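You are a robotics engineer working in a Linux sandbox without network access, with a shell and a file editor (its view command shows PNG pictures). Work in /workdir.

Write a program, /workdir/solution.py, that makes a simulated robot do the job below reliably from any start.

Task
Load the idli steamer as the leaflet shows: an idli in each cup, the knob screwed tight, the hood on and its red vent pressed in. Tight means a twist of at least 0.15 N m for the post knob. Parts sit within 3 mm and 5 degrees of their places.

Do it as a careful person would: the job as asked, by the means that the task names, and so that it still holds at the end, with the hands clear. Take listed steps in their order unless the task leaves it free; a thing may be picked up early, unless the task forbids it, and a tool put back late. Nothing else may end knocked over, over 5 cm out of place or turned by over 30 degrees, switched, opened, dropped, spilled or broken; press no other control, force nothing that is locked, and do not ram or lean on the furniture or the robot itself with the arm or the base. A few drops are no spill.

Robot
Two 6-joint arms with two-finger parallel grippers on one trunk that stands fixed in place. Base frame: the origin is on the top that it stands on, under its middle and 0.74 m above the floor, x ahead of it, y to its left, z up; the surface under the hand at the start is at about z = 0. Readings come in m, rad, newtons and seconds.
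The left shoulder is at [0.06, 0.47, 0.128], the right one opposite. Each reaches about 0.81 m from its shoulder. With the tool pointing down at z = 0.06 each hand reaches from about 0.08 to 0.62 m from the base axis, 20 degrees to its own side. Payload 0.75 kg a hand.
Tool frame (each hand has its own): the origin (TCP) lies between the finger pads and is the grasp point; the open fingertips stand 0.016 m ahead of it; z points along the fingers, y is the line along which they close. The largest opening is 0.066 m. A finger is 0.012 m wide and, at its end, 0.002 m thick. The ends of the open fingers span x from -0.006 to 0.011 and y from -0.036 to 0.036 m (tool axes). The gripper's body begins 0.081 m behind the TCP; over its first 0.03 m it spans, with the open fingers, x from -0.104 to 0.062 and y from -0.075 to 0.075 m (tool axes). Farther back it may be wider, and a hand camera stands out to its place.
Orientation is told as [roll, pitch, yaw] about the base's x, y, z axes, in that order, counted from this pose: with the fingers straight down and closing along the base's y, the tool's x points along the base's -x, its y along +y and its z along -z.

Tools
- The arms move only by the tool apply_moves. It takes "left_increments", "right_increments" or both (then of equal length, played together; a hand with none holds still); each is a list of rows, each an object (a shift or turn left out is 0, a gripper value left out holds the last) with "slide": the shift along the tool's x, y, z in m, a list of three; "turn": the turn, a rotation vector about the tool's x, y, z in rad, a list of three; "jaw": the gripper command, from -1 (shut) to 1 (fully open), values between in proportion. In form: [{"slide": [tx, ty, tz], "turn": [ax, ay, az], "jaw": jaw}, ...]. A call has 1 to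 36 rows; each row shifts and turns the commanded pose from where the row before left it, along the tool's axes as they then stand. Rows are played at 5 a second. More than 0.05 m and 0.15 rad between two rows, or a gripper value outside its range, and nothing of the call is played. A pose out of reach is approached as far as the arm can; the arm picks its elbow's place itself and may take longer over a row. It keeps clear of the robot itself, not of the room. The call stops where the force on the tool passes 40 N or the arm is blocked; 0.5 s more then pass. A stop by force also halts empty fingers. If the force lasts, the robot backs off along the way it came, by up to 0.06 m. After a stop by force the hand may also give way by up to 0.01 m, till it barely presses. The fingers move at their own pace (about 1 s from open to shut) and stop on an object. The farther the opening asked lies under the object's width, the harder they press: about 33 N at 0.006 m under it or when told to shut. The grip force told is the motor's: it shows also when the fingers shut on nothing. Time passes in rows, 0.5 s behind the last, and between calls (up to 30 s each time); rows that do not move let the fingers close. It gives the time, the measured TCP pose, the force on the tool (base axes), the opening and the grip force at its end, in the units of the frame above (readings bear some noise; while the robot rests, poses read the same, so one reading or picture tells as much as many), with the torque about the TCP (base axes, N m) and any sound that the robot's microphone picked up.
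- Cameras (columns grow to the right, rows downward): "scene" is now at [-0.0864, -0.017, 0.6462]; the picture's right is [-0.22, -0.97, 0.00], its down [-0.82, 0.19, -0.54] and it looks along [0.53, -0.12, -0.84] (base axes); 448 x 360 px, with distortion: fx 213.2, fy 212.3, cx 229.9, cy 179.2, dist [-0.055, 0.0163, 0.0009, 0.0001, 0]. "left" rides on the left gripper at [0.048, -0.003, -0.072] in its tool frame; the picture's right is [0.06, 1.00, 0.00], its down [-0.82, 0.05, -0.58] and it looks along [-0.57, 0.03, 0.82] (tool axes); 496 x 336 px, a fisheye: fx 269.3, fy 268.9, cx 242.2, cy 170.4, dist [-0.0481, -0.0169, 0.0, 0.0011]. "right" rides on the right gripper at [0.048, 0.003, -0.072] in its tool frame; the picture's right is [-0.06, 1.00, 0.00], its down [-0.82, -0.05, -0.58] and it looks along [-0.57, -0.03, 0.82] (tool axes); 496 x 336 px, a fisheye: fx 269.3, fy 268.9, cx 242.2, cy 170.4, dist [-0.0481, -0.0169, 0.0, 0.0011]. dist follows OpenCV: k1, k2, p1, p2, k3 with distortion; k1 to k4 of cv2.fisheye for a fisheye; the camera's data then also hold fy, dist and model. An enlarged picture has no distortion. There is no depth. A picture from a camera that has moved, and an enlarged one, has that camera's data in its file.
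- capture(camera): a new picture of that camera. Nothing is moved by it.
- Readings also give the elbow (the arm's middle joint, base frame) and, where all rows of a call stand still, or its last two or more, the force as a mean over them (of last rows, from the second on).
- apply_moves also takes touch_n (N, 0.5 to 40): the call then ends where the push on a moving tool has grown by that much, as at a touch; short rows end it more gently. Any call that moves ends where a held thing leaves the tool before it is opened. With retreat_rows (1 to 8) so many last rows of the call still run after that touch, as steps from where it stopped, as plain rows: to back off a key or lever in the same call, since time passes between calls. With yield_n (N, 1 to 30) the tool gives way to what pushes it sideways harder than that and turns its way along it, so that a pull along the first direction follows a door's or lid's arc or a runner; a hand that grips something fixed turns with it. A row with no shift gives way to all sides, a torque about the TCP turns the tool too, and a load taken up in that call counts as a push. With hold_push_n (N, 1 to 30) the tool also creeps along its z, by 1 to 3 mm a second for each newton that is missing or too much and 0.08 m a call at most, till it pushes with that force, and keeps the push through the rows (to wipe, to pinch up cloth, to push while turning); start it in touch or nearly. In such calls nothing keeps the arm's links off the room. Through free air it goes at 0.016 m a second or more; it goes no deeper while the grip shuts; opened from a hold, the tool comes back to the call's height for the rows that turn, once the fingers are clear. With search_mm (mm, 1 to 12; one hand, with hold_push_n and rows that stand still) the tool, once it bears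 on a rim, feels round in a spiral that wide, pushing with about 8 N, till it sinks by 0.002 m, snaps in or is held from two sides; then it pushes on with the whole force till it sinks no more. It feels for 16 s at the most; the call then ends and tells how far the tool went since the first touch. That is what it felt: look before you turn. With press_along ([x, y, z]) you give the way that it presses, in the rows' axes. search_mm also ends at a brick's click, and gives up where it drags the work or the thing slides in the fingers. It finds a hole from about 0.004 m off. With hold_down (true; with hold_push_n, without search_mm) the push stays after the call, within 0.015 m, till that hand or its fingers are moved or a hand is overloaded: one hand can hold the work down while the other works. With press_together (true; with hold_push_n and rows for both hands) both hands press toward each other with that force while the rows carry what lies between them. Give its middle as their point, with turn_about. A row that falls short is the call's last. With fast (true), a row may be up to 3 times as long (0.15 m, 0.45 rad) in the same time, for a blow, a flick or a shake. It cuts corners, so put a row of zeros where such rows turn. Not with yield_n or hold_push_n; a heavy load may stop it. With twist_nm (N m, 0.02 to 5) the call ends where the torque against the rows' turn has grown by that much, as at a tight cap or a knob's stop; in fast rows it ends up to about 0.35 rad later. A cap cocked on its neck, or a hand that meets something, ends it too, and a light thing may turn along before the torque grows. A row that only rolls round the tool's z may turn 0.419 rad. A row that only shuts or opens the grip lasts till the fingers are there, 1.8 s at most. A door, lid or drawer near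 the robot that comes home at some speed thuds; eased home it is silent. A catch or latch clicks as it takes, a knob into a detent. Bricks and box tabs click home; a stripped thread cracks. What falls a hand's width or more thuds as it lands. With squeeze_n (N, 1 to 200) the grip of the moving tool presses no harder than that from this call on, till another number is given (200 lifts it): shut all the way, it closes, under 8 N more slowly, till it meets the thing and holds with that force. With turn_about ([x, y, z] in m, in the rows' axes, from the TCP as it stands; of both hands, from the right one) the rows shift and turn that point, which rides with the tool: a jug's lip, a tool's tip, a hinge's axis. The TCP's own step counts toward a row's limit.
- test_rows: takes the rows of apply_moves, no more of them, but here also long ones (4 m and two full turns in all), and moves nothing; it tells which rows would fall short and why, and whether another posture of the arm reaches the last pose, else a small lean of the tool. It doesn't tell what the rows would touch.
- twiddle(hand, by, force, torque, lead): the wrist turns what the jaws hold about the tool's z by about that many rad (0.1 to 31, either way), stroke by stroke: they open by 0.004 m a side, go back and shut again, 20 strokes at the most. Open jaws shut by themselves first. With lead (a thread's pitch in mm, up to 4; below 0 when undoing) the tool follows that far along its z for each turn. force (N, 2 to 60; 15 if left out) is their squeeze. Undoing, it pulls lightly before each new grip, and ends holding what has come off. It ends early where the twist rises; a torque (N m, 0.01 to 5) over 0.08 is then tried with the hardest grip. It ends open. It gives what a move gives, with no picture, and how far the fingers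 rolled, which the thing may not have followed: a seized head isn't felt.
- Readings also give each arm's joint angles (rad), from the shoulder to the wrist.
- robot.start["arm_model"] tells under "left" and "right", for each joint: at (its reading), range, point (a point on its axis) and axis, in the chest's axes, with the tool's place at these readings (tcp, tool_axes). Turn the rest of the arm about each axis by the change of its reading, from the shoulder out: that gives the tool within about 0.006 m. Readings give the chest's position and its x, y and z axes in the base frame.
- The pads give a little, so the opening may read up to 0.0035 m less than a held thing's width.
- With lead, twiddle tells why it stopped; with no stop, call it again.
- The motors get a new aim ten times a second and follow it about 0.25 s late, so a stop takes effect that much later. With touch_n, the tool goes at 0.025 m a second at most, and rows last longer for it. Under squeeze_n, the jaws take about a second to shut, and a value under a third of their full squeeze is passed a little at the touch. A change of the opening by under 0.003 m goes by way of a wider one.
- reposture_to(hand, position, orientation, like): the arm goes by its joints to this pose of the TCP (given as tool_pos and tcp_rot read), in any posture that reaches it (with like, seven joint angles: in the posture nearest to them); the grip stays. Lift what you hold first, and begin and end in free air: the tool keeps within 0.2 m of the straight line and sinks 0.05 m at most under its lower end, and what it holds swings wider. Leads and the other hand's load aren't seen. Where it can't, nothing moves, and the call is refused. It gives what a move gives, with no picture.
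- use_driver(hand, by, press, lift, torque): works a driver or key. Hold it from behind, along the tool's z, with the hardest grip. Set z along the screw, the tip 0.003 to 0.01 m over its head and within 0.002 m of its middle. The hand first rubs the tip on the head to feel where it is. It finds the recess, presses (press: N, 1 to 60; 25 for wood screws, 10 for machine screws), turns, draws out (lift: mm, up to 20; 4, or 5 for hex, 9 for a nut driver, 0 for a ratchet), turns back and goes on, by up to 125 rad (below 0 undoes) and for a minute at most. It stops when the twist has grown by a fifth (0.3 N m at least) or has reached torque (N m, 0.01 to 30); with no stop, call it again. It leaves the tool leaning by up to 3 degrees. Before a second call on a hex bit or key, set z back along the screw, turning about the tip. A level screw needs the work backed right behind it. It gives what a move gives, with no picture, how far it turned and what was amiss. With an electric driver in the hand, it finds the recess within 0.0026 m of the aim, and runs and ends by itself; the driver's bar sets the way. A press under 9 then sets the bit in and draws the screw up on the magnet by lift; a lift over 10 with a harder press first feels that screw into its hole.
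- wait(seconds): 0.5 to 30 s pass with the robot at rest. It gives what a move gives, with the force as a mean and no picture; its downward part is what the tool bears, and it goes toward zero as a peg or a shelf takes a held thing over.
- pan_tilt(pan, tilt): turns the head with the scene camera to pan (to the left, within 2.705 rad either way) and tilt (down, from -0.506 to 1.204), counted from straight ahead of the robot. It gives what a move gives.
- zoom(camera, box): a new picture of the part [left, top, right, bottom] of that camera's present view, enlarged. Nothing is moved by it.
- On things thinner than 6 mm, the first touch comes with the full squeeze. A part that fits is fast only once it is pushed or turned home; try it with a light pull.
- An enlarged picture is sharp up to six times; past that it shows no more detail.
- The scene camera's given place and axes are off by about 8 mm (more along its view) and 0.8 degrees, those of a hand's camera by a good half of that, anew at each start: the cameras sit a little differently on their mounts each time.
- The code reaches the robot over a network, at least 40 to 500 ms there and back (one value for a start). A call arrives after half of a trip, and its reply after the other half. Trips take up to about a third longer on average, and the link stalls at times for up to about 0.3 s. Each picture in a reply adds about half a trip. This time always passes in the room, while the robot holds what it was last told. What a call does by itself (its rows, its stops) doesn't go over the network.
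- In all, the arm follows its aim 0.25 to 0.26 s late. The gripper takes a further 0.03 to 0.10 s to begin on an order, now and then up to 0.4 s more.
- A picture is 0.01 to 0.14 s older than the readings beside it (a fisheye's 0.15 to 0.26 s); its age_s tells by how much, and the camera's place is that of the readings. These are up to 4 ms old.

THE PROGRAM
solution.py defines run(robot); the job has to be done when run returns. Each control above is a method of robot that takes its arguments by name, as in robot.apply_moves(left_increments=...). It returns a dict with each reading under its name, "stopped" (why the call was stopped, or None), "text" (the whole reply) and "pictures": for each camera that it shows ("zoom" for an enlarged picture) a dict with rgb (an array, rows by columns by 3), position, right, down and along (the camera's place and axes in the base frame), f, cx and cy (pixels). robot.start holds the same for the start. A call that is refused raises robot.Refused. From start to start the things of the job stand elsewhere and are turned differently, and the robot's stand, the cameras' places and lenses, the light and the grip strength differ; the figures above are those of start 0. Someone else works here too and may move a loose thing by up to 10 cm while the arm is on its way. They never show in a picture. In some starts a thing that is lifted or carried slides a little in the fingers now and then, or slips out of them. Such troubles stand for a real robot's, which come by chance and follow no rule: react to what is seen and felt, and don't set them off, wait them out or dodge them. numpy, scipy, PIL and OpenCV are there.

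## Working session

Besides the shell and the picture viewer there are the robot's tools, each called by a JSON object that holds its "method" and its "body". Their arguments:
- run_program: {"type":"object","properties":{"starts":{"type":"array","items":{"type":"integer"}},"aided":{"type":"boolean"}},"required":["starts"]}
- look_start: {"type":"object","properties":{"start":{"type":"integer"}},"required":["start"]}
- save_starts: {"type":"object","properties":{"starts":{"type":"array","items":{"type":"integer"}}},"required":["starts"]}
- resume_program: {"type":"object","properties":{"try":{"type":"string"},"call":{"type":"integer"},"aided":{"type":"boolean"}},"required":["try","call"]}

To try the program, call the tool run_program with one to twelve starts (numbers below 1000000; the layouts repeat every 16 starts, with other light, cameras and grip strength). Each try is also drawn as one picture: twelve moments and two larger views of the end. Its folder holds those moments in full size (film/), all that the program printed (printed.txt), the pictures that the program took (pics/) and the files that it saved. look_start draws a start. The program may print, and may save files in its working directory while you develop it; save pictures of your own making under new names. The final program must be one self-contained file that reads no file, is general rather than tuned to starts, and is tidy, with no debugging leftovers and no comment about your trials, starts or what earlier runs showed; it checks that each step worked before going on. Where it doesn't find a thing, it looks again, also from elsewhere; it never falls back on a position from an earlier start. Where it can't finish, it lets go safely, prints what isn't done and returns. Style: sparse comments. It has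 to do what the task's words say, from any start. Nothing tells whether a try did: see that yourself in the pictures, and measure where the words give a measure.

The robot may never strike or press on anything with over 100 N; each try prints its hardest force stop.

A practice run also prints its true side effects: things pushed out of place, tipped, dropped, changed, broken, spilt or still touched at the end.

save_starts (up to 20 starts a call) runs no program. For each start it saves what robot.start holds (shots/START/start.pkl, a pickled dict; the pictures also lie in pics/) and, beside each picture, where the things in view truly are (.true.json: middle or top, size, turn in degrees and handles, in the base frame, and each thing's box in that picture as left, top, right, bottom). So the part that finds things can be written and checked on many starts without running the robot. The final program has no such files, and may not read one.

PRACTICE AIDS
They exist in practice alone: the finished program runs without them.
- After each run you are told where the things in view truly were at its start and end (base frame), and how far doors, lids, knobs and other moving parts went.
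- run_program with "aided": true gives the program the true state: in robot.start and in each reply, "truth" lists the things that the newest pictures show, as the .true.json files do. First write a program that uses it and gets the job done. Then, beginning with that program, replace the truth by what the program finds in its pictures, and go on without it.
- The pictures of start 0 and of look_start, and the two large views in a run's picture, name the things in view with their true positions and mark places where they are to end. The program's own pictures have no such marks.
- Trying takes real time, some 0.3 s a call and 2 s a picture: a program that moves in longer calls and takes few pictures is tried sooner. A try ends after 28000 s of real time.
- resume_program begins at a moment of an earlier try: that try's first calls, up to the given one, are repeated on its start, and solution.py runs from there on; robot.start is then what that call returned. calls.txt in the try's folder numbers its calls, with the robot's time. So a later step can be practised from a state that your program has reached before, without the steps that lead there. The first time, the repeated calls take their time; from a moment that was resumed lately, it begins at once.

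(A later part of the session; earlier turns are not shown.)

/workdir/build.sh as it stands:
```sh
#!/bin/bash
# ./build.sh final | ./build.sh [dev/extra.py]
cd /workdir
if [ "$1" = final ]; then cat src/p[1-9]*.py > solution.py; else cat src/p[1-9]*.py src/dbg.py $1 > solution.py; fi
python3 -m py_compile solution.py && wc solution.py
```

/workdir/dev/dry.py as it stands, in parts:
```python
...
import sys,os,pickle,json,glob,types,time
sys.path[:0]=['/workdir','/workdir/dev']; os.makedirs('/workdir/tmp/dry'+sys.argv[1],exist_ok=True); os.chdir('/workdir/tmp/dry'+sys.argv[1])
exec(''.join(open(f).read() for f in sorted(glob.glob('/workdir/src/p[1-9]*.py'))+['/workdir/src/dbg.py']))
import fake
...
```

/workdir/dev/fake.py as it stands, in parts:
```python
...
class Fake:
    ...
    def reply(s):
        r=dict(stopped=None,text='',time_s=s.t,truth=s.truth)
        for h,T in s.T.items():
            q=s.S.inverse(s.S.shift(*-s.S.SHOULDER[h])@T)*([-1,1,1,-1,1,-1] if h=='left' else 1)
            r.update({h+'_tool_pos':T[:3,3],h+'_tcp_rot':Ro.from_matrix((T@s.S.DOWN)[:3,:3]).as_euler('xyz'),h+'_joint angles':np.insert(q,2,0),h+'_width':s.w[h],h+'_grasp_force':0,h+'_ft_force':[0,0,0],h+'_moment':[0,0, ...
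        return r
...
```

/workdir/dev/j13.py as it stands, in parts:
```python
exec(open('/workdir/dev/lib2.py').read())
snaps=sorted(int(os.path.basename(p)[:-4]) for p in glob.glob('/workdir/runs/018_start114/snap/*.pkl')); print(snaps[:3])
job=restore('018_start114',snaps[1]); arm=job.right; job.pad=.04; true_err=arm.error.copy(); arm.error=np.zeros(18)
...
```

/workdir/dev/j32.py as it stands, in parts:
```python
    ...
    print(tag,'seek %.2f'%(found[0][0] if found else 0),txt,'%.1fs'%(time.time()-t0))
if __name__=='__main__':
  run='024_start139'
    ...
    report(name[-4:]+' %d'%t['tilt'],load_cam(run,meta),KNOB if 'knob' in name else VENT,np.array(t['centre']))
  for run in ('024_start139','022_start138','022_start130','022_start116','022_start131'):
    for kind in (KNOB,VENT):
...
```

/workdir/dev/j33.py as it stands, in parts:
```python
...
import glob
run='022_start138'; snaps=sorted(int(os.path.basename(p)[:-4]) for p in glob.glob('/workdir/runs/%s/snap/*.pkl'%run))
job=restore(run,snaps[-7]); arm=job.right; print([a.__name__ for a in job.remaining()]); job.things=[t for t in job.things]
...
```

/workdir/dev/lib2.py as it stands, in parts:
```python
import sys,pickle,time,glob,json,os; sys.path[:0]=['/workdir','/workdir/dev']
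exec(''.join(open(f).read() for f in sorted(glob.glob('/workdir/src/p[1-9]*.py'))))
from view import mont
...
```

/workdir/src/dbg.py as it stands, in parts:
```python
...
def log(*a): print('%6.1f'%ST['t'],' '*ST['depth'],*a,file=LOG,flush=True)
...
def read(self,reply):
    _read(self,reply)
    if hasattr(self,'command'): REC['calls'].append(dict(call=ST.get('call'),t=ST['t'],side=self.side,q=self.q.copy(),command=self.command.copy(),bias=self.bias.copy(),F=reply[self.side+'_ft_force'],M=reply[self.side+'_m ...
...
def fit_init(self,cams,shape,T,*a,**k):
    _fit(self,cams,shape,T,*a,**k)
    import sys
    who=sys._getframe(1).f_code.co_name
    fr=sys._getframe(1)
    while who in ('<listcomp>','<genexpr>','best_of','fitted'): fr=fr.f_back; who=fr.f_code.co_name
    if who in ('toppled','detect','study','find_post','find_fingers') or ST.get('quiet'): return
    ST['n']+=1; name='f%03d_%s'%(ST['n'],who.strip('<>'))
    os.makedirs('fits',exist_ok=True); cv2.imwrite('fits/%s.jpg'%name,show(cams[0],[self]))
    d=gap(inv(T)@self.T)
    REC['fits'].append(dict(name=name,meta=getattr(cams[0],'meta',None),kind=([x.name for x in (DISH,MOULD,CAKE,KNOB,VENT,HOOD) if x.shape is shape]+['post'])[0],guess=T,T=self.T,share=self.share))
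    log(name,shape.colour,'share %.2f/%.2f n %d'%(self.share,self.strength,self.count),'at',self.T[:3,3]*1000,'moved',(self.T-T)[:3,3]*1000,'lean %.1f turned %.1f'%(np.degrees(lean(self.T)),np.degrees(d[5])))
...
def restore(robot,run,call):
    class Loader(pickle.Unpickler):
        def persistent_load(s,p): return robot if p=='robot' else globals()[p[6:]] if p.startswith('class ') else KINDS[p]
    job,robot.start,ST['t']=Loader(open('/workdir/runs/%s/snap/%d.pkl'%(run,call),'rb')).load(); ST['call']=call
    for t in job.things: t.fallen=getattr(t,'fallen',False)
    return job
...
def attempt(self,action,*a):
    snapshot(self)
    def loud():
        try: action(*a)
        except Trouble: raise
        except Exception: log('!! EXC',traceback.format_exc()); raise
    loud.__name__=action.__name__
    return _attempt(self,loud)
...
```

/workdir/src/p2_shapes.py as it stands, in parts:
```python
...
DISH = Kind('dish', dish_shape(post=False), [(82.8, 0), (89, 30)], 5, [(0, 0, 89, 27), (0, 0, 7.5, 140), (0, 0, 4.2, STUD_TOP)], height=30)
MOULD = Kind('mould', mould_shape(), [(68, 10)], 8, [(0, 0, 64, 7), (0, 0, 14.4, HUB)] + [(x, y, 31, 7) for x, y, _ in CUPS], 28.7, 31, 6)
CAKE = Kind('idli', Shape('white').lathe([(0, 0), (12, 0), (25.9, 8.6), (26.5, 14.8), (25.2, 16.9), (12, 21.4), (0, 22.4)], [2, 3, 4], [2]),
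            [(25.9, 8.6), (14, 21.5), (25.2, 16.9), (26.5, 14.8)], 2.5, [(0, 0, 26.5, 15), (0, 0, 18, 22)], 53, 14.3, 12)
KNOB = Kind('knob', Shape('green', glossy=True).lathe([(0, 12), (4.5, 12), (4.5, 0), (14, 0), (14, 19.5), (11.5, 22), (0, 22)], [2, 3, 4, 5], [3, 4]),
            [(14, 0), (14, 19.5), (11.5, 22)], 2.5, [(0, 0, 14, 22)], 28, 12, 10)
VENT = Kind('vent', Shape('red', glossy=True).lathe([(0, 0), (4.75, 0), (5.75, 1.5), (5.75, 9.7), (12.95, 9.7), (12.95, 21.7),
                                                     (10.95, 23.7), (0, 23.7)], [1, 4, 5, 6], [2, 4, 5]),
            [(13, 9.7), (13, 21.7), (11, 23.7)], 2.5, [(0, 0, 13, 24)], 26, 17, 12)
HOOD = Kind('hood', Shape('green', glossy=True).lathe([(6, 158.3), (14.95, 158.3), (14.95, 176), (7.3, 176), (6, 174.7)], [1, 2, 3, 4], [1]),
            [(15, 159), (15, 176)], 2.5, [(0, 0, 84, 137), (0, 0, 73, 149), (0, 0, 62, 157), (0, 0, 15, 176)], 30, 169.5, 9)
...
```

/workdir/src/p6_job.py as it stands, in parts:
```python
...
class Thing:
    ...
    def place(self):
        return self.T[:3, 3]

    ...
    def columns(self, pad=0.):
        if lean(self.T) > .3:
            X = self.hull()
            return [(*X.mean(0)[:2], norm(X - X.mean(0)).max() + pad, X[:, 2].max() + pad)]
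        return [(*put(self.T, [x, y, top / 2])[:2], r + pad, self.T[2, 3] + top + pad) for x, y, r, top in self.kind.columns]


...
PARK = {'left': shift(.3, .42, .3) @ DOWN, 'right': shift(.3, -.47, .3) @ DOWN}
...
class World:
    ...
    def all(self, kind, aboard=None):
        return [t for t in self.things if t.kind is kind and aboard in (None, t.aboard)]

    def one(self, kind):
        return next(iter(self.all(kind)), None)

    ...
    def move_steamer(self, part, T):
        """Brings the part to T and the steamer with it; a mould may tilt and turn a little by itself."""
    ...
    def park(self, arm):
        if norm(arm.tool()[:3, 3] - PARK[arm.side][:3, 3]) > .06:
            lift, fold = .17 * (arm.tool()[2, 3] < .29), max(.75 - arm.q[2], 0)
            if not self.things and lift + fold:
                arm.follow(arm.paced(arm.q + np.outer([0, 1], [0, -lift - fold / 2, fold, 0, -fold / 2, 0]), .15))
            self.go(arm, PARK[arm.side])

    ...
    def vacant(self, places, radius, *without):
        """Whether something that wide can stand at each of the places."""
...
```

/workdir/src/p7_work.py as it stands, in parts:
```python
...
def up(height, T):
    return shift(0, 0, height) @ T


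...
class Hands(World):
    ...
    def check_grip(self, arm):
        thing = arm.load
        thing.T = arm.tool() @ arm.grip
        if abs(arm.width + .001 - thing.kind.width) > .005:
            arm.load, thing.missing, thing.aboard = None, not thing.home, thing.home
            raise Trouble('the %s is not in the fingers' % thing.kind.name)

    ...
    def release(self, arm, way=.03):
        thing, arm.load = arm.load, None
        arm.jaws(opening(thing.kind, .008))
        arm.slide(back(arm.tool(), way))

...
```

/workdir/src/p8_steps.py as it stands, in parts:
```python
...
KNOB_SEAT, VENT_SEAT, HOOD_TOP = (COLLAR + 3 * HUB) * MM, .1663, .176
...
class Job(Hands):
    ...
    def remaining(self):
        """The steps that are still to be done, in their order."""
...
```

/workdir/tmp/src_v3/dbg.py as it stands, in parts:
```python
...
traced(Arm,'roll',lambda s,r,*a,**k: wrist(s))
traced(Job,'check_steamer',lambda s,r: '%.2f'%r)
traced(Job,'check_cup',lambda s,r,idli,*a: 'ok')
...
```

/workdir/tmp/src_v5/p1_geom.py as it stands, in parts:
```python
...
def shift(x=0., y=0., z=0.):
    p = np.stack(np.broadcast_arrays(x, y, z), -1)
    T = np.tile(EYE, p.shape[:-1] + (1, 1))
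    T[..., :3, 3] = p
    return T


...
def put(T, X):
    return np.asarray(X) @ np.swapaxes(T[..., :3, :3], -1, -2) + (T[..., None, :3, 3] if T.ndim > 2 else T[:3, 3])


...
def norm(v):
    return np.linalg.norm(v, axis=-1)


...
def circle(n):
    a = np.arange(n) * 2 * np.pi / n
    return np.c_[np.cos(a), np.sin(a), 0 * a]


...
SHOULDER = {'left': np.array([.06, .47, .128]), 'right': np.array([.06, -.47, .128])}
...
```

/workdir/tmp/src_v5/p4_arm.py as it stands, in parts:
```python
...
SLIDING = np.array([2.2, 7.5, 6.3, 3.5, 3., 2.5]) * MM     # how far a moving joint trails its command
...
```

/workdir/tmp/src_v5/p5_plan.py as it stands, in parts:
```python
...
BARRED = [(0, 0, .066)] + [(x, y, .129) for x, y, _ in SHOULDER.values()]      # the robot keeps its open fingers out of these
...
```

```bash
cd /workdir && cat > dev/dry2.py <<'E'
"""dry2.py tag seed0 seed1 [moves]: dry runs on real snapshots with random moves of things."""
import sys,os,pickle,json,glob,types,time,io,contextlib
sys.path[:0]=['/workdir','/workdir/dev']; os.makedirs('/workdir/tmp/dry'+sys.argv[1],exist_ok=True); os.chdir('/workdir/tmp/dry'+sys.argv[1])
exec(''.join(open(f).read() for f in sorted(glob.glob('/workdir/src/p[1-9]*.py'))+['/workdir/src/dbg.py']))
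import fake
S=types.SimpleNamespace(**globals())
RUNS={12:'018_start108',13:'018_start109',14:'018_start110',15:'018_start111',0:'018_start112',1:'018_start113',2:'018_start114',3:'018_start115',
      4:'022_start116',5:'022_start117',6:'020_start118',7:'022_start119',8:'020_start120',9:'020_start121',10:'020_start122',11:'020_start123'}
snapshot=lambda job: None
MOVES=int(sys.argv[4]) if len(sys.argv)>4 else 3
def dry(seed):
    rng=np.random.default_rng(seed); s=seed%16; run=RUNS[s]; f=fake.Fake(s,S); f.calls=0
    snaps=sorted(int(os.path.basename(p)[:-4]) for p in glob.glob('/workdir/runs/%s/snap/*.pkl'%run))
    jobs=[restore(f,run,c) for c in snaps]; jobs=[j for j in jobs if j.calibrated]; job=jobs[0]
    job.bare[:,2]=np.max([j.bare[:,2] for j in jobs],0)
    for a in job.arms: f.T[a.side]=PARK[a.side].copy(); a.error=np.zeros(18); a.bias=np.zeros(6)
    for a in job.arms: a.read(f.reply()); a.command=a.q.copy()
    assert len(job.things)>=14,len(job.things)
    def survey():
        for a in job.arms: job.park(a)
        for t in job.things: t.missing=False
    job.survey=survey; job.sight=lambda arm,thing,*a,**k: thing.T
    job.look_at_load=lambda arm: job.check_grip(arm) or 0.
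    for name in ('check_steamer','find_post'): setattr(job,name,lambda *a,**k: True)
    move=f.apply_moves
    def apply_moves(**k):
        f.calls+=1; r=move(**k); ST['t']=f.t
        for a in job.arms:
            if f.w[a.side]<.001:
                p=put(f.T[a.side],[0,0,.01]); near=min(job.things,key=lambda t:norm(put(t.T,[0,0,.152] if t.kind is DISH else t.kind.middle)-p)); f.w[a.side]=(near.kind.width or .009)-.001
        return f.reply()
    f.apply_moves=apply_moves
    def screw_knob():
        k=job.one(KNOB); job.release(job.right); k.T=up(KNOB_SEAT,job.one(DISH).T); k.home=True
    job.screw_knob=screw_knob; job.right.press=lambda f: job.right.heard.append('snap')
    notes=[]
    def someone(kind):
        c=[t for t in job.all(kind) if kind is DISH or not t.aboard]
        if not c: return
        t=c[rng.integers(len(c))]; r=.074 if kind is MOULD else kind.columns[0,2]; clutter=job.clutter
        for _ in range(200):
            p=t.place*[1,1,0]+rng.uniform(.03,.1)*circle(360)[rng.integers(360)]
            if job.vacant(p[None],r+.004,*([u for u in job.things if u.aboard] if kind is DISH else [t]))[0] and -.02<p[0]<.55 and -.56<p[1] and min(norm(p-h) for h in SHOULDER.values())<.72 and all(norm(p[:2]-b[:2])>b[2]+.02 for b in np.array(BARRED)):
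                if kind in (DISH,HOOD,MOULD) and (p[1]+r>.33 or p[1]-r<job.one(DISH).place[1]-.12): continue
                notes.append('%s%s>%s'%(kind.name,(t.place[:2]*1000).round().astype(int),(p[:2]*1000).round().astype(int)))
                T=shift(*p-t.place*[1,1,0])@t.T
                if kind is DISH: job.move_steamer(t,T)
                else: t.T=T
                return
    kinds=[DISH,DISH,DISH,HOOD,MOULD,MOULD,KNOB,KNOB,VENT,VENT,CAKE,CAKE,CAKE]; plan=[]
    for k in rng.choice(len(kinds),MOVES,replace=False):
        k=kinds[k]; plan.append((k,19 if rng.random()<(.7 if k is DISH else .3) else {KNOB:4,HOOD:2,VENT:1}.get(k) or rng.integers(5,19)))
    t0=time.time(); out=io.StringIO(); fewest,failures=np.inf,0
    with contextlib.redirect_stdout(out):
        while job.remaining() and failures<3:
            n=len(job.remaining())
            for item in [p for p in plan if p[1]>=n]: plan.remove(item); someone(item[0]); notes[-1:]=[x+'@%d'%n for x in notes[-1:]]
            if n<fewest: fewest,failures=n,0
            if not job.attempt(job.remaining()[0]): failures+=1; any(job.attempt(job.recover) for _ in range(2))
    txt=out.getvalue().strip().split('\n')
    print(seed,'FAIL %d'%len(job.remaining()) if job.remaining() else 'ok','%.0fs cpu %.0f'%(f.t,time.time()-t0),' '.join(notes),'|',' / '.join(dict.fromkeys(txt)),flush=True)
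SLIDING*=0
if __name__=='__main__':
    for s in range(int(sys.argv[2]),int(sys.argv[3])): log('=====',s); dry(s)
E
(OMP_NUM_THREADS=1 timeout 560 python3 dev/dry2.py a 0 32 > tmp/a.txt 2>&1 &  OMP_NUM_THREADS=1 timeout 560 python3 dev/dry2.py b 32 64 > tmp/b.txt 2>&1; wait); cat tmp/a.txt tmp/b.txt | grep -c " ok "; cat tmp/a.txt tmp/b.txt | grep -v " ok .*| $" | cut -c1-330
```

```text
64
```

```bash
cd /workdir && head -5 tmp/a.txt | cut -c1-200; ./build.sh; (OMP_NUM_THREADS=1 nohup nice python3 dev/dry2.py a 64 300 4 > tmp/a.txt 2>&1 &)
```

```text
0 ok 409s cpu 14 knob[ 252 -162]>[ 322 -145]@19 knob[ 204 -115]>[ 149 -174]@4 vent[ 538 -341]>[ 446 -366]@1 | 
1 ok 413s cpu 17 knob[219 -97]>[216  -9]@4 vent[155 -87]>[ 98 -50]@1 | 
2 ok 444s cpu 18 hood[460  53]>[429  42]@19 dish[ 324 -120]>[ 343 -145]@19 vent[204 -73]>[ 222 -105]@1 | 
3 ok 424s cpu 14 dish[ 342 -119]>[342 -87]@19 dish[342 -87]>[ 313 -109]@19 vent[ 90 -27]>[  38 -107]@1 | 
4 ok 446s cpu 14 knob[ 141 -240]>[ 154 -280]@19 idli[ 418 -469]>[ 464 -519]@18 idli[ 149 -352]>[ 201 -389]@13 | 
  1955  12395 101028 solution.py
```

{"method": "run_program", "body": {"starts": [200,201,202,203,204,205,206,207], "aided": true}}

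```text
start 200: the program ran to its end; ended at 965 s after 581 calls; force stops 0; side effects: none; picture: runs/028_start200/film.png
truly, at the start (base frame, m): steamer dish middle [0.375, -0.16, 0.079], turned -90.0 degrees; idli mould middle [0.279, 0.01, 0.021], turned -90.0 degrees; idli middle [0.262, -0.337, 0.015], turned -90.0 degrees; idli middle [0.24, -0.471, 0.015], turned -99.0 degrees; idli middle [0.516, -0.367, 0.011], turned 180.0 degrees; idli mould middle [0.232, 0.167, 0.021], turned -35.0 degrees; idli middle [0.336, -0.511, 0.015], turned 167.0 degrees; idli middle [0.51, -0.514, 0.011], turned 81.0 degrees; idli middle [0.421, -0.338, 0.015], turned -178.0 degrees; idli mould middle [0.465, 0.223, 0.021], turned -91.0 degrees; idli middle [0.514, -0.171, 0.011], turned -82.0 degrees; idli middle [0.155, -0.238, 0.011], turned 98.0 degrees; idli middle [0.516, -0.267, 0.011], turned 28.0 degrees; steamer hood middle [0.51, 0.0, 0.088], turned -90.0 degrees; post knob middle [0.225, -0.126, 0.011], turned 1.0 degrees; steam vent middle [0.158, -0.378, 0.012], turned -115.0 degrees
truly, at the end (base frame, m): steamer dish middle [0.371, -0.166, 0.079], turned -91.0 degrees; idli mould middle [0.366, -0.166, 0.041], turned -92.0 degrees; idli middle [0.328, -0.163, 0.118], turned -117.0 degrees; idli middle [0.395, -0.128, 0.118], turned 153.0 degrees; idli mould middle [0.366, -0.165, 0.083], turned -92.0 degrees; idli middle [0.391, -0.205, 0.118], turned -102.0 degrees; idli middle [0.328, -0.164, 0.034], turned 130.0 degrees; idli middle [0.329, -0.163, 0.076], turned -154.0 degrees; idli mould middle [0.374, -0.16, 0.125], turned 148.0 degrees; idli middle [0.392, -0.204, 0.034], turned 35.0 degrees; idli middle [0.395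, -0.128, 0.076], turned 119.0 degrees; idli middle [0.393, -0.203, 0.076], turned 69.0 degrees; steamer hood middle [0.371, -0.166, 0.11], turned -89.0 degrees; post knob middle [0.371, -0.166, 0.157], turned -7.0 degrees; steam vent middle [0.371, -0.166, 0.2], turned 38.0 degrees; filter lid middle [0.305, 0.345, 0.014], turned -90.0 degrees
fill cup: there is no room to grasp the idli

start 201: the program ran to its end; ended at 77 s after 38 calls; force stops 0; side effects: none; picture: runs/028_start201/film.png
truly, at the start (base frame, m): steamer dish middle [0.325, -0.11, 0.079], turned -90.0 degrees; idli mould middle [0.229, 0.06, 0.021], turned -90.0 degrees; idli middle [0.394, -0.265, 0.016], turned -46.0 degrees; idli middle [0.29, -0.25, 0.015], turned -24.0 degrees; idli middle [0.199, -0.436, 0.015], turned 62.0 degrees; idli mould middle [0.25, 0.217, 0.021], turned -55.0 degrees; idli middle [0.092, -0.306, 0.011], turned 13.0 degrees; idli middle [0.289, -0.348, 0.015], turned -91.0 degrees; idli middle [0.107, -0.152, 0.011], turned 106.0 degrees; idli mould middle [0.415, 0.227, 0.021], turned -110.0 degrees; idli middle [0.317, -0.416, 0.015], turned -85.0 degrees; idli middle [0.367, -0.349, 0.015], turned -91.0 degrees; idli middle [0.472, -0.43, 0.011], turned 48.0 degrees; steamer hood middle [0.46, 0.05, 0.088], turned -90.0 degrees; post knob middle [0.076, 0.025, 0.011], turned -163.0 degrees; steam vent middle [0.465, -0.225, 0.012], turned -29.0 degrees
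truly, at the end (base frame, m): steamer dish middle [0.325, -0.11, 0.079], turned -90.0 degrees; idli mould middle [0.304, 0.092, 0.021], turned -91.0 degrees; idli middle [0.394, -0.265, 0.016], turned -46.0 degrees; idli middle [0.29, -0.25, 0.015], turned -24.0 degrees; idli middle [0.199, -0.436, 0.015], turned 62.0 degrees; idli mould middle [0.25, 0.217, 0.021], turned -55.0 degrees; idli middle [0.092, -0.306, 0.011], turned 13.0 degrees; idli middle [0.289, -0.348, 0.015], turned -91.0 degrees; idli middle [0.107, -0.152, 0.011], turned 106.0 degrees; idli mould middle [0.415, 0.227, 0.021], turned -110.0 degrees; idli middle [0.317, -0.416, 0.015], turned -85.0 degrees; idli middle [0.367, -0.349, 0.015], turned -91.0 degrees; idli middle [0.472, -0.43, 0.011], turned 48.0 degrees; steamer hood middle [0.46, 0.05, 0.088], turned -90.0 degrees; post knob middle [0.076, 0.025, 0.011], turned -163.0 degrees; steam vent middle [0.465, -0.225, 0.012], turned -29.0 degrees
calibrate: no clear way for the right arm
calibrate: no clear way for the right arm
calibrate: no clear way for the right arm
calibrate: no clear way for the right arm
calibrate: no clear way for the right arm
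calibrate: no clear way for the right arm
calibrate: no clear way for the right arm
park: no clear way for the right arm
Not done: calibrate, stack mould, fill cup, fill cup, fill cup, check tier, stack mould, fill cup, fill cup, fill cup, check tier, stack mould, fill cup, fill cup, fill cup, check tier, set knob, screw knob, put hood, press vent

start 202: the program ran to its end; ended at 1190 s after 635 calls; force stops 0; side effects: none; picture: runs/028_start202/film.png
truly, at the start (base frame, m): steamer dish middle [0.375, -0.16, 0.079], turned -90.0 degrees; idli mould middle [0.193, -0.029, 0.021], turned -85.0 degrees; idli middle [0.246, -0.363, 0.015], turned -89.0 degrees; idli middle [0.248, -0.441, 0.015], turned -89.0 degrees; idli middle [0.24, -0.529, 0.015], turned -4.0 degrees; idli mould middle [0.254, 0.178, 0.021], turned -78.0 degrees; idli middle [0.515, -0.293, 0.011], turned -67.0 degrees; idli middle [0.326, -0.44, 0.015], turned -89.0 degrees; idli middle [0.508, -0.389, 0.011], turned 111.0 degrees; idli mould middle [0.439, 0.167, 0.021], turned -95.0 degrees; idli middle [0.155, -0.179, 0.011], turned -164.0 degrees; idli middle [0.335, -0.523, 0.015], turned -148.0 degrees; idli middle [0.511, -0.514, 0.011], turned -47.0 degrees; steamer hood middle [0.51, 0.0, 0.088], turned -90.0 degrees; post knob middle [0.52, -0.157, 0.011], turned -175.0 degrees; steam vent middle [0.019, -0.296, 0.012], turned 154.0 degrees
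truly, at the end (base frame, m): steamer dish middle [0.369, -0.169, 0.079], turned -91.0 degrees; idli mould middle [0.363, -0.169, 0.041], turned -92.0 degrees; idli middle [0.389, -0.207, 0.118], turned -145.0 degrees; idli middle [0.325, -0.166, 0.118], turned -117.0 degrees; idli middle [0.393, -0.131, 0.118], turned -93.0 degrees; idli mould middle [0.363, -0.169, 0.083], turned -92.0 degrees; idli middle [0.388, -0.208, 0.076], turned -103.0 degrees; idli middle [0.326, -0.168, 0.076], turned -180.0 degrees; idli mould middle [0.372, -0.163, 0.125], turned 147.0 degrees; idli middle [0.388, -0.206, 0.034], turned 116.0 degrees; idli middle [0.325, -0.167, 0.034], turned -20.0 degrees; steamer hood middle [0.369, -0.169, 0.11], turned -88.0 degrees; post knob middle [0.369, -0.169, 0.157], turned -99.0 degrees; steam vent middle [0.369, -0.169, 0.2], turned -132.0 degrees; steel platter middle [0.326, -0.44, 0.006], turned -89.0 degrees; filter lid middle [0.305, 0.345, 0.014], turned -90.0 degrees
fill cup: the idli is not where it was

start 203: the program ran to its end; ended at 901 s after 529 calls; force stops 0; side effects: id idli4 is still touched; picture: runs/028_start203/film.png
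truly, at the start (base frame, m): steamer dish middle [0.325, -0.11, 0.079], turned -90.0 degrees; idli mould middle [0.229, 0.06, 0.021], turned -90.0 degrees; idli middle [0.186, -0.261, 0.016], turned 13.0 degrees; idli middle [0.084, -0.07, 0.011], turned -174.0 degrees; idli middle [0.005, -0.291, 0.011], turned -5.0 degrees; idli mould middle [0.25, 0.217, 0.021], turned -55.0 degrees; idli middle [0.456, -0.487, 0.011], turned 38.0 degrees; idli middle [0.208, -0.341, 0.015], turned 95.0 degrees; idli middle [0.1, -0.324, 0.011], turned -4.0 degrees; idli mould middle [0.423, 0.237, 0.021], turned -82.0 degrees; idli middle [0.286, -0.363, 0.015], turned 116.0 degrees; idli middle [0.469, -0.261, 0.011], turned -154.0 degrees; idli middle [0.271, -0.45, 0.015], turned -3.0 degrees; steamer hood middle [0.46, 0.05, 0.088], turned -90.0 degrees; post knob middle [0.164, -0.048, 0.011], turned 5.0 degrees; steam vent middle [0.093, -0.233, 0.012], turned 23.0 degrees
truly, at the end (base frame, m): steamer dish middle [0.327, -0.107, 0.079], turned -90.0 degrees; idli mould middle [0.321, -0.106, 0.041], turned -94.0 degrees; idli middle [0.282, -0.104, 0.034], turned 77.0 degrees; idli middle [0.35, -0.07, 0.034], turned -69.0 degrees; idli middle [0.283, -0.107, 0.118], turned 18.0 degrees; idli mould middle [0.321, -0.107, 0.083], turned -90.0 degrees; idli middle [0.348, -0.069, 0.076], turned 55.0 degrees; idli middle [0.298, -0.472, 0.301], turned 63.0 degrees; idli middle [0.348, -0.144, 0.076], turned -88.0 degrees; idli mould middle [0.321, -0.107, 0.125], turned -90.0 degrees; idli middle [0.348, -0.145, 0.117], turned -175.0 degrees; idli middle [0.346, -0.145, 0.034], turned -115.0 degrees; idli middle [0.282, -0.106, 0.076], turned 124.0 degrees; steamer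 hood middle [0.46, 0.05, 0.088], turned -90.0 degrees; post knob middle [0.164, -0.048, 0.011], turned 5.0 degrees; steam vent middle [0.093, -0.233, 0.012], turned 23.0 degrees
calibrate: something was moved while the cameras were checked
fill cup: the idli has slid too far in the fingers
recover: there is no free place for the idli
recover: there is no free place for the idli
recover: there is no free place for the idli
recover: there is no free place for the idli
fill cup: the idli is not where it was
recover: there is no free place for the idli
recover: there is no free place for the idli
recover: there is no free place for the idli
recover: there is no free place for the idli
fill cup: the idli has slid too far in the fingers
recover: the idli has slid too far in the fingers
recover: there is no free place for the idli
recover: there is no free place for the idli
recover: there is no free place for the idli
fill cup: the idli is not where it was
recover: there is no free place for the idli
recover: there is no free place for the idli
recover: there is no free place for the idli
recover: there is no free place for the idli
fill cup: the steamer is not where it was
recover: there is no free place for the idli
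recover: there is no free place for the idli
recover: there is no free place for the idli
recover: there is no free place for the idli
fill cup: the steamer is not where it was
recover: there is no free place for the idli
recover: there is no free place for the idli
recover: there is no free place for the idli
recover: there is no free place for the idli
fill cup: the steamer is not where it was
recover: there is no free place for the idli
recover: there is no free place for the idli
recover: there is no free place for the idli
recover: there is no free place for the idli
fill cup: the steamer is not where it was
recover: there is no free place for the idli
recover: there is no free place for the idli
recover: there is no free place for the idli
recover: there is no free place for the idli
fill cup: the steamer is not where it was
recover: there is no free place for the idli
recover: there is no free place for the idli
recover: there is no free place for the idli
recover: there is no free place for the idli
Not done: fill cup, check tier, set knob, screw knob, put hood, press vent

start 204: the program ran to its end; ended at 1119 s after 652 calls; force stops 0; side effects: none; picture: runs/028_start204/film.png
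truly, at the start (base frame, m): steamer dish middle [0.311, -0.123, 0.079], turned -90.0 degrees; idli mould middle [0.209, 0.056, 0.021], turned -92.0 degrees; idli middle [0.033, -0.13, 0.011], turned -167.0 degrees; idli middle [0.206, -0.379, 0.015], turned -92.0 degrees; idli middle [0.243, -0.458, 0.015], turned -92.0 degrees; idli mould middle [0.25, 0.217, 0.021], turned -55.0 degrees; idli middle [0.149, -0.078, 0.011], turned 120.0 degrees; idli middle [0.215, -0.282, 0.015], turned 107.0 degrees; idli middle [0.437, -0.45, 0.013], turned 128.0 degrees; idli mould middle [0.415, 0.227, 0.021], turned -110.0 degrees; idli middle [0.305, -0.278, 0.016], turned -75.0 degrees; idli middle [0.454, -0.2, 0.011], turned 153.0 degrees; idli middle [0.333, -0.455, 0.015], turned -55.0 degrees; steamer hood middle [0.46, 0.05, 0.088], turned -90.0 degrees; post knob middle [0.084, -0.23, 0.011], turned 159.0 degrees; steam vent middle [0.083, -0.314, 0.012], turned 2.0 degrees
truly, at the end (base frame, m): steamer dish middle [0.304, -0.13, 0.079], turned -89.0 degrees; idli mould middle [0.298, -0.13, 0.041], turned -89.0 degrees; idli middle [0.261, -0.13, 0.034], turned 158.0 degrees; idli middle [0.261, -0.131, 0.118], turned -139.0 degrees; idli middle [0.328, -0.092, 0.118], turned 161.0 degrees; idli mould middle [0.299, -0.13, 0.083], turned -90.0 degrees; idli middle [0.326, -0.166, 0.034], turned 115.0 degrees; idli middle [0.326, -0.168, 0.076], turned -164.0 degrees; idli mould middle [0.307, -0.125, 0.125], turned 150.0 degrees; idli middle [0.261, -0.13, 0.076], turned -75.0 degrees; idli middle [0.326, -0.167, 0.118], turned 27.0 degrees; steamer hood middle [0.304, -0.131, 0.11], turned -84.0 degrees; post knob middle [0.304, -0.13, 0.157], turned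 114.0 degrees; steam vent middle [0.304, -0.131, 0.2], turned 102.0 degrees; filter lid middle [0.255, 0.395, 0.014], turned -90.0 degrees; steel platter middle [0.284, -0.381, 0.006], turned -92.0 degrees
fill cup: the idli has slid too far in the fingers

start 205: the program ran to its end; ended at 983 s after 591 calls; force stops 0; side effects: none; picture: runs/028_start205/film.png
truly, at the start (base frame, m): steamer dish middle [0.375, -0.16, 0.079], turned -90.0 degrees; idli mould middle [0.279, 0.01, 0.021], turned -90.0 degrees; idli middle [0.176, -0.308, 0.013], turned -175.0 degrees; idli middle [0.308, -0.326, 0.016], turned 54.0 degrees; idli middle [0.512, -0.536, 0.011], turned -76.0 degrees; idli mould middle [0.3, 0.167, 0.021], turned -55.0 degrees; idli middle [0.515, -0.338, 0.011], turned 50.0 degrees; idli middle [0.266, -0.445, 0.015], turned -8.0 degrees; idli middle [0.338, -0.508, 0.015], turned -88.0 degrees; idli mould middle [0.469, 0.195, 0.021], turned -101.0 degrees; idli middle [0.508, -0.188, 0.011], turned 85.0 degrees; idli middle [0.504, -0.429, 0.011], turned 133.0 degrees; idli middle [0.39, -0.431, 0.015], turned -17.0 degrees; steamer hood middle [0.51, 0.0, 0.088], turned -90.0 degrees; post knob middle [0.149, -0.137, 0.011], turned 160.0 degrees; steam vent middle [0.16, 0.051, 0.012], turned -144.0 degrees
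truly, at the end (base frame, m): steamer dish middle [0.37, -0.168, 0.079], turned -93.0 degrees; idli mould middle [0.364, -0.167, 0.041], turned -93.0 degrees; idli middle [0.327, -0.166, 0.118], turned 111.0 degrees; idli middle [0.394, -0.133, 0.076], turned 105.0 degrees; idli middle [0.389, -0.208, 0.076], turned -5.0 degrees; idli mould middle [0.364, -0.168, 0.083], turned -94.0 degrees; idli middle [0.39, -0.205, 0.034], turned 88.0 degrees; idli middle [0.394, -0.132, 0.118], turned 92.0 degrees; idli middle [0.388, -0.207, 0.118], turned -5.0 degrees; idli mould middle [0.373, -0.163, 0.125], turned 145.0 degrees; idli middle [0.392, -0.131, 0.034], turned -116.0 degrees; idli middle [0.326, -0.165, 0.034], turned 170.0 degrees; idli middle [0.327, -0.165, 0.076], turned 16.0 degrees; steamer hood middle [0.37, -0.168, 0.11], turned -93.0 degrees; post knob middle [0.37, -0.168, 0.157], turned 160.0 degrees; steam vent middle [0.37, -0.168, 0.2], turned 179.0 degrees
set knob: the knob is not in the fingers

start 206: the program ran to its end; ended at 264 s after 166 calls; force stops 0; side effects: none; picture: runs/028_start206/film.png
truly, at the start (base frame, m): steamer dish middle [0.325, -0.11, 0.079], turned -90.0 degrees; idli mould middle [0.229, 0.06, 0.021], turned -90.0 degrees; idli middle [0.202, -0.468, 0.015], turned -6.0 degrees; idli middle [0.121, -0.354, 0.011], turned 63.0 degrees; idli middle [0.088, -0.194, 0.011], turned -157.0 degrees; idli mould middle [0.25, 0.217, 0.021], turned -55.0 degrees; idli middle [0.226, -0.262, 0.015], turned 121.0 degrees; idli middle [0.452, -0.478, 0.011], turned -170.0 degrees; idli middle [0.464, -0.158, 0.011], turned 87.0 degrees; idli mould middle [0.427, 0.228, 0.021], turned -97.0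 degrees; idli middle [0.342, -0.348, 0.015], turned -27.0 degrees; idli middle [0.31, -0.466, 0.015], turned 85.0 degrees; idli middle [0.47, -0.3, 0.011], turned 73.0 degrees; steamer hood middle [0.46, 0.05, 0.088], turned -90.0 degrees; post knob middle [0.086, -0.078, 0.011], turned 77.0 degrees; steam vent middle [0.191, -0.078, 0.012], turned -13.0 degrees
truly, at the end (base frame, m): steamer dish middle [0.327, -0.109, 0.079], turned -89.0 degrees; idli mould middle [0.321, -0.108, 0.041], turned -90.0 degrees; idli middle [0.202, -0.468, 0.015], turned -6.0 degrees; idli middle [0.121, -0.354, 0.011], turned 63.0 degrees; idli middle [0.088, -0.194, 0.011], turned -157.0 degrees; idli mould middle [0.25, 0.217, 0.021], turned -55.0 degrees; idli middle [0.226, -0.262, 0.015], turned 121.0 degrees; idli middle [0.452, -0.478, 0.011], turned -170.0 degrees; idli middle [0.464, -0.158, 0.011], turned 87.0 degrees; idli mould middle [0.427, 0.228, 0.021], turned -97.0 degrees; idli middle [0.342, -0.348, 0.015], turned -27.0 degrees; idli middle [0.31, -0.466, 0.015], turned 85.0 degrees; idli middle [0.47, -0.3, 0.011], turned 73.0 degrees; steamer hood middle [0.46, 0.05, 0.088], turned -90.0 degrees; post knob middle [0.086, -0.078, 0.011], turned 77.0 degrees; steam vent middle [0.191, -0.078, 0.012], turned -13.0 degrees
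fill cup: the idli is not where it was
fill cup: the idli is not where it was
fill cup: the idli is not where it was
fill cup: the idli is not where it was
fill cup: the idli is not where it was
fill cup: the idli is not where it was
fill cup: the idli is not where it was
Not done: fill cup, fill cup, fill cup, check tier, stack mould, fill cup, fill cup, fill cup, check tier, stack mould, fill cup, fill cup, fill cup, check tier, set knob, screw knob, put hood, press vent

start 207: the program ran to its end; ended at 1090 s after 592 calls; force stops 0; side effects: none; picture: runs/028_start207/film.png
truly, at the start (base frame, m): steamer dish middle [0.325, -0.11, 0.079], turned -90.0 degrees; idli mould middle [0.229, 0.06, 0.021], turned -90.0 degrees; idli middle [0.271, -0.271, 0.015], turned -88.0 degrees; idli middle [0.225, -0.395, 0.015], turned -3.0 degrees; idli middle [0.319, -0.37, 0.015], turned 165.0 degrees; idli mould middle [0.25, 0.217, 0.021], turned -55.0 degrees; idli middle [0.07, -0.177, 0.011], turned 87.0 degrees; idli middle [0.463, -0.253, 0.011], turned -135.0 degrees; idli middle [0.454, -0.356, 0.011], turned 129.0 degrees; idli mould middle [0.415, 0.227, 0.021], turned -110.0 degrees; idli middle [0.287, -0.469, 0.016], turned 10.0 degrees; idli middle [0.083, -0.3, 0.011], turned -136.0 degrees; idli middle [0.368, -0.443, 0.015], turned -90.0 degrees; steamer hood middle [0.46, 0.05, 0.088], turned -90.0 degrees; post knob middle [0.122, -0.014, 0.011], turned -124.0 degrees; steam vent middle [0.141, -0.11, 0.012], turned -149.0 degrees
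truly, at the end (base frame, m): steamer dish middle [0.324, -0.124, 0.079], turned -93.0 degrees; idli mould middle [0.318, -0.123, 0.041], turned -95.0 degrees; idli middle [0.28, -0.12, 0.034], turned -10.0 degrees; idli middle [0.35, -0.087, 0.118], turned -133.0 degrees; idli middle [0.281, -0.12, 0.076], turned 167.0 degrees; idli mould middle [0.318, -0.123, 0.083], turned -94.0 degrees; idli middle [0.347, -0.087, 0.076], turned 83.0 degrees; idli middle [0.349, -0.087, 0.034], turned 27.0 degrees; idli middle [0.342, -0.163, 0.034], turned 160.0 degrees; idli mould middle [0.328, -0.118, 0.125], turned 146.0 degrees; idli middle [0.345, -0.161, 0.118], turned 106.0 degrees; idli middle [0.28, -0.121, 0.118], turned -144.0 degrees; idli middle [0.343, -0.162, 0.076], turned -19.0 degrees; steamer hood middle [0.324, -0.124, 0.11], turned -92.0 degrees; post knob middle [0.324, -0.124, 0.157], turned 149.0 degrees; steam vent middle [0.324, -0.124, 0.2], turned -178.0 degrees
fill cup: the idli is not where it was
```

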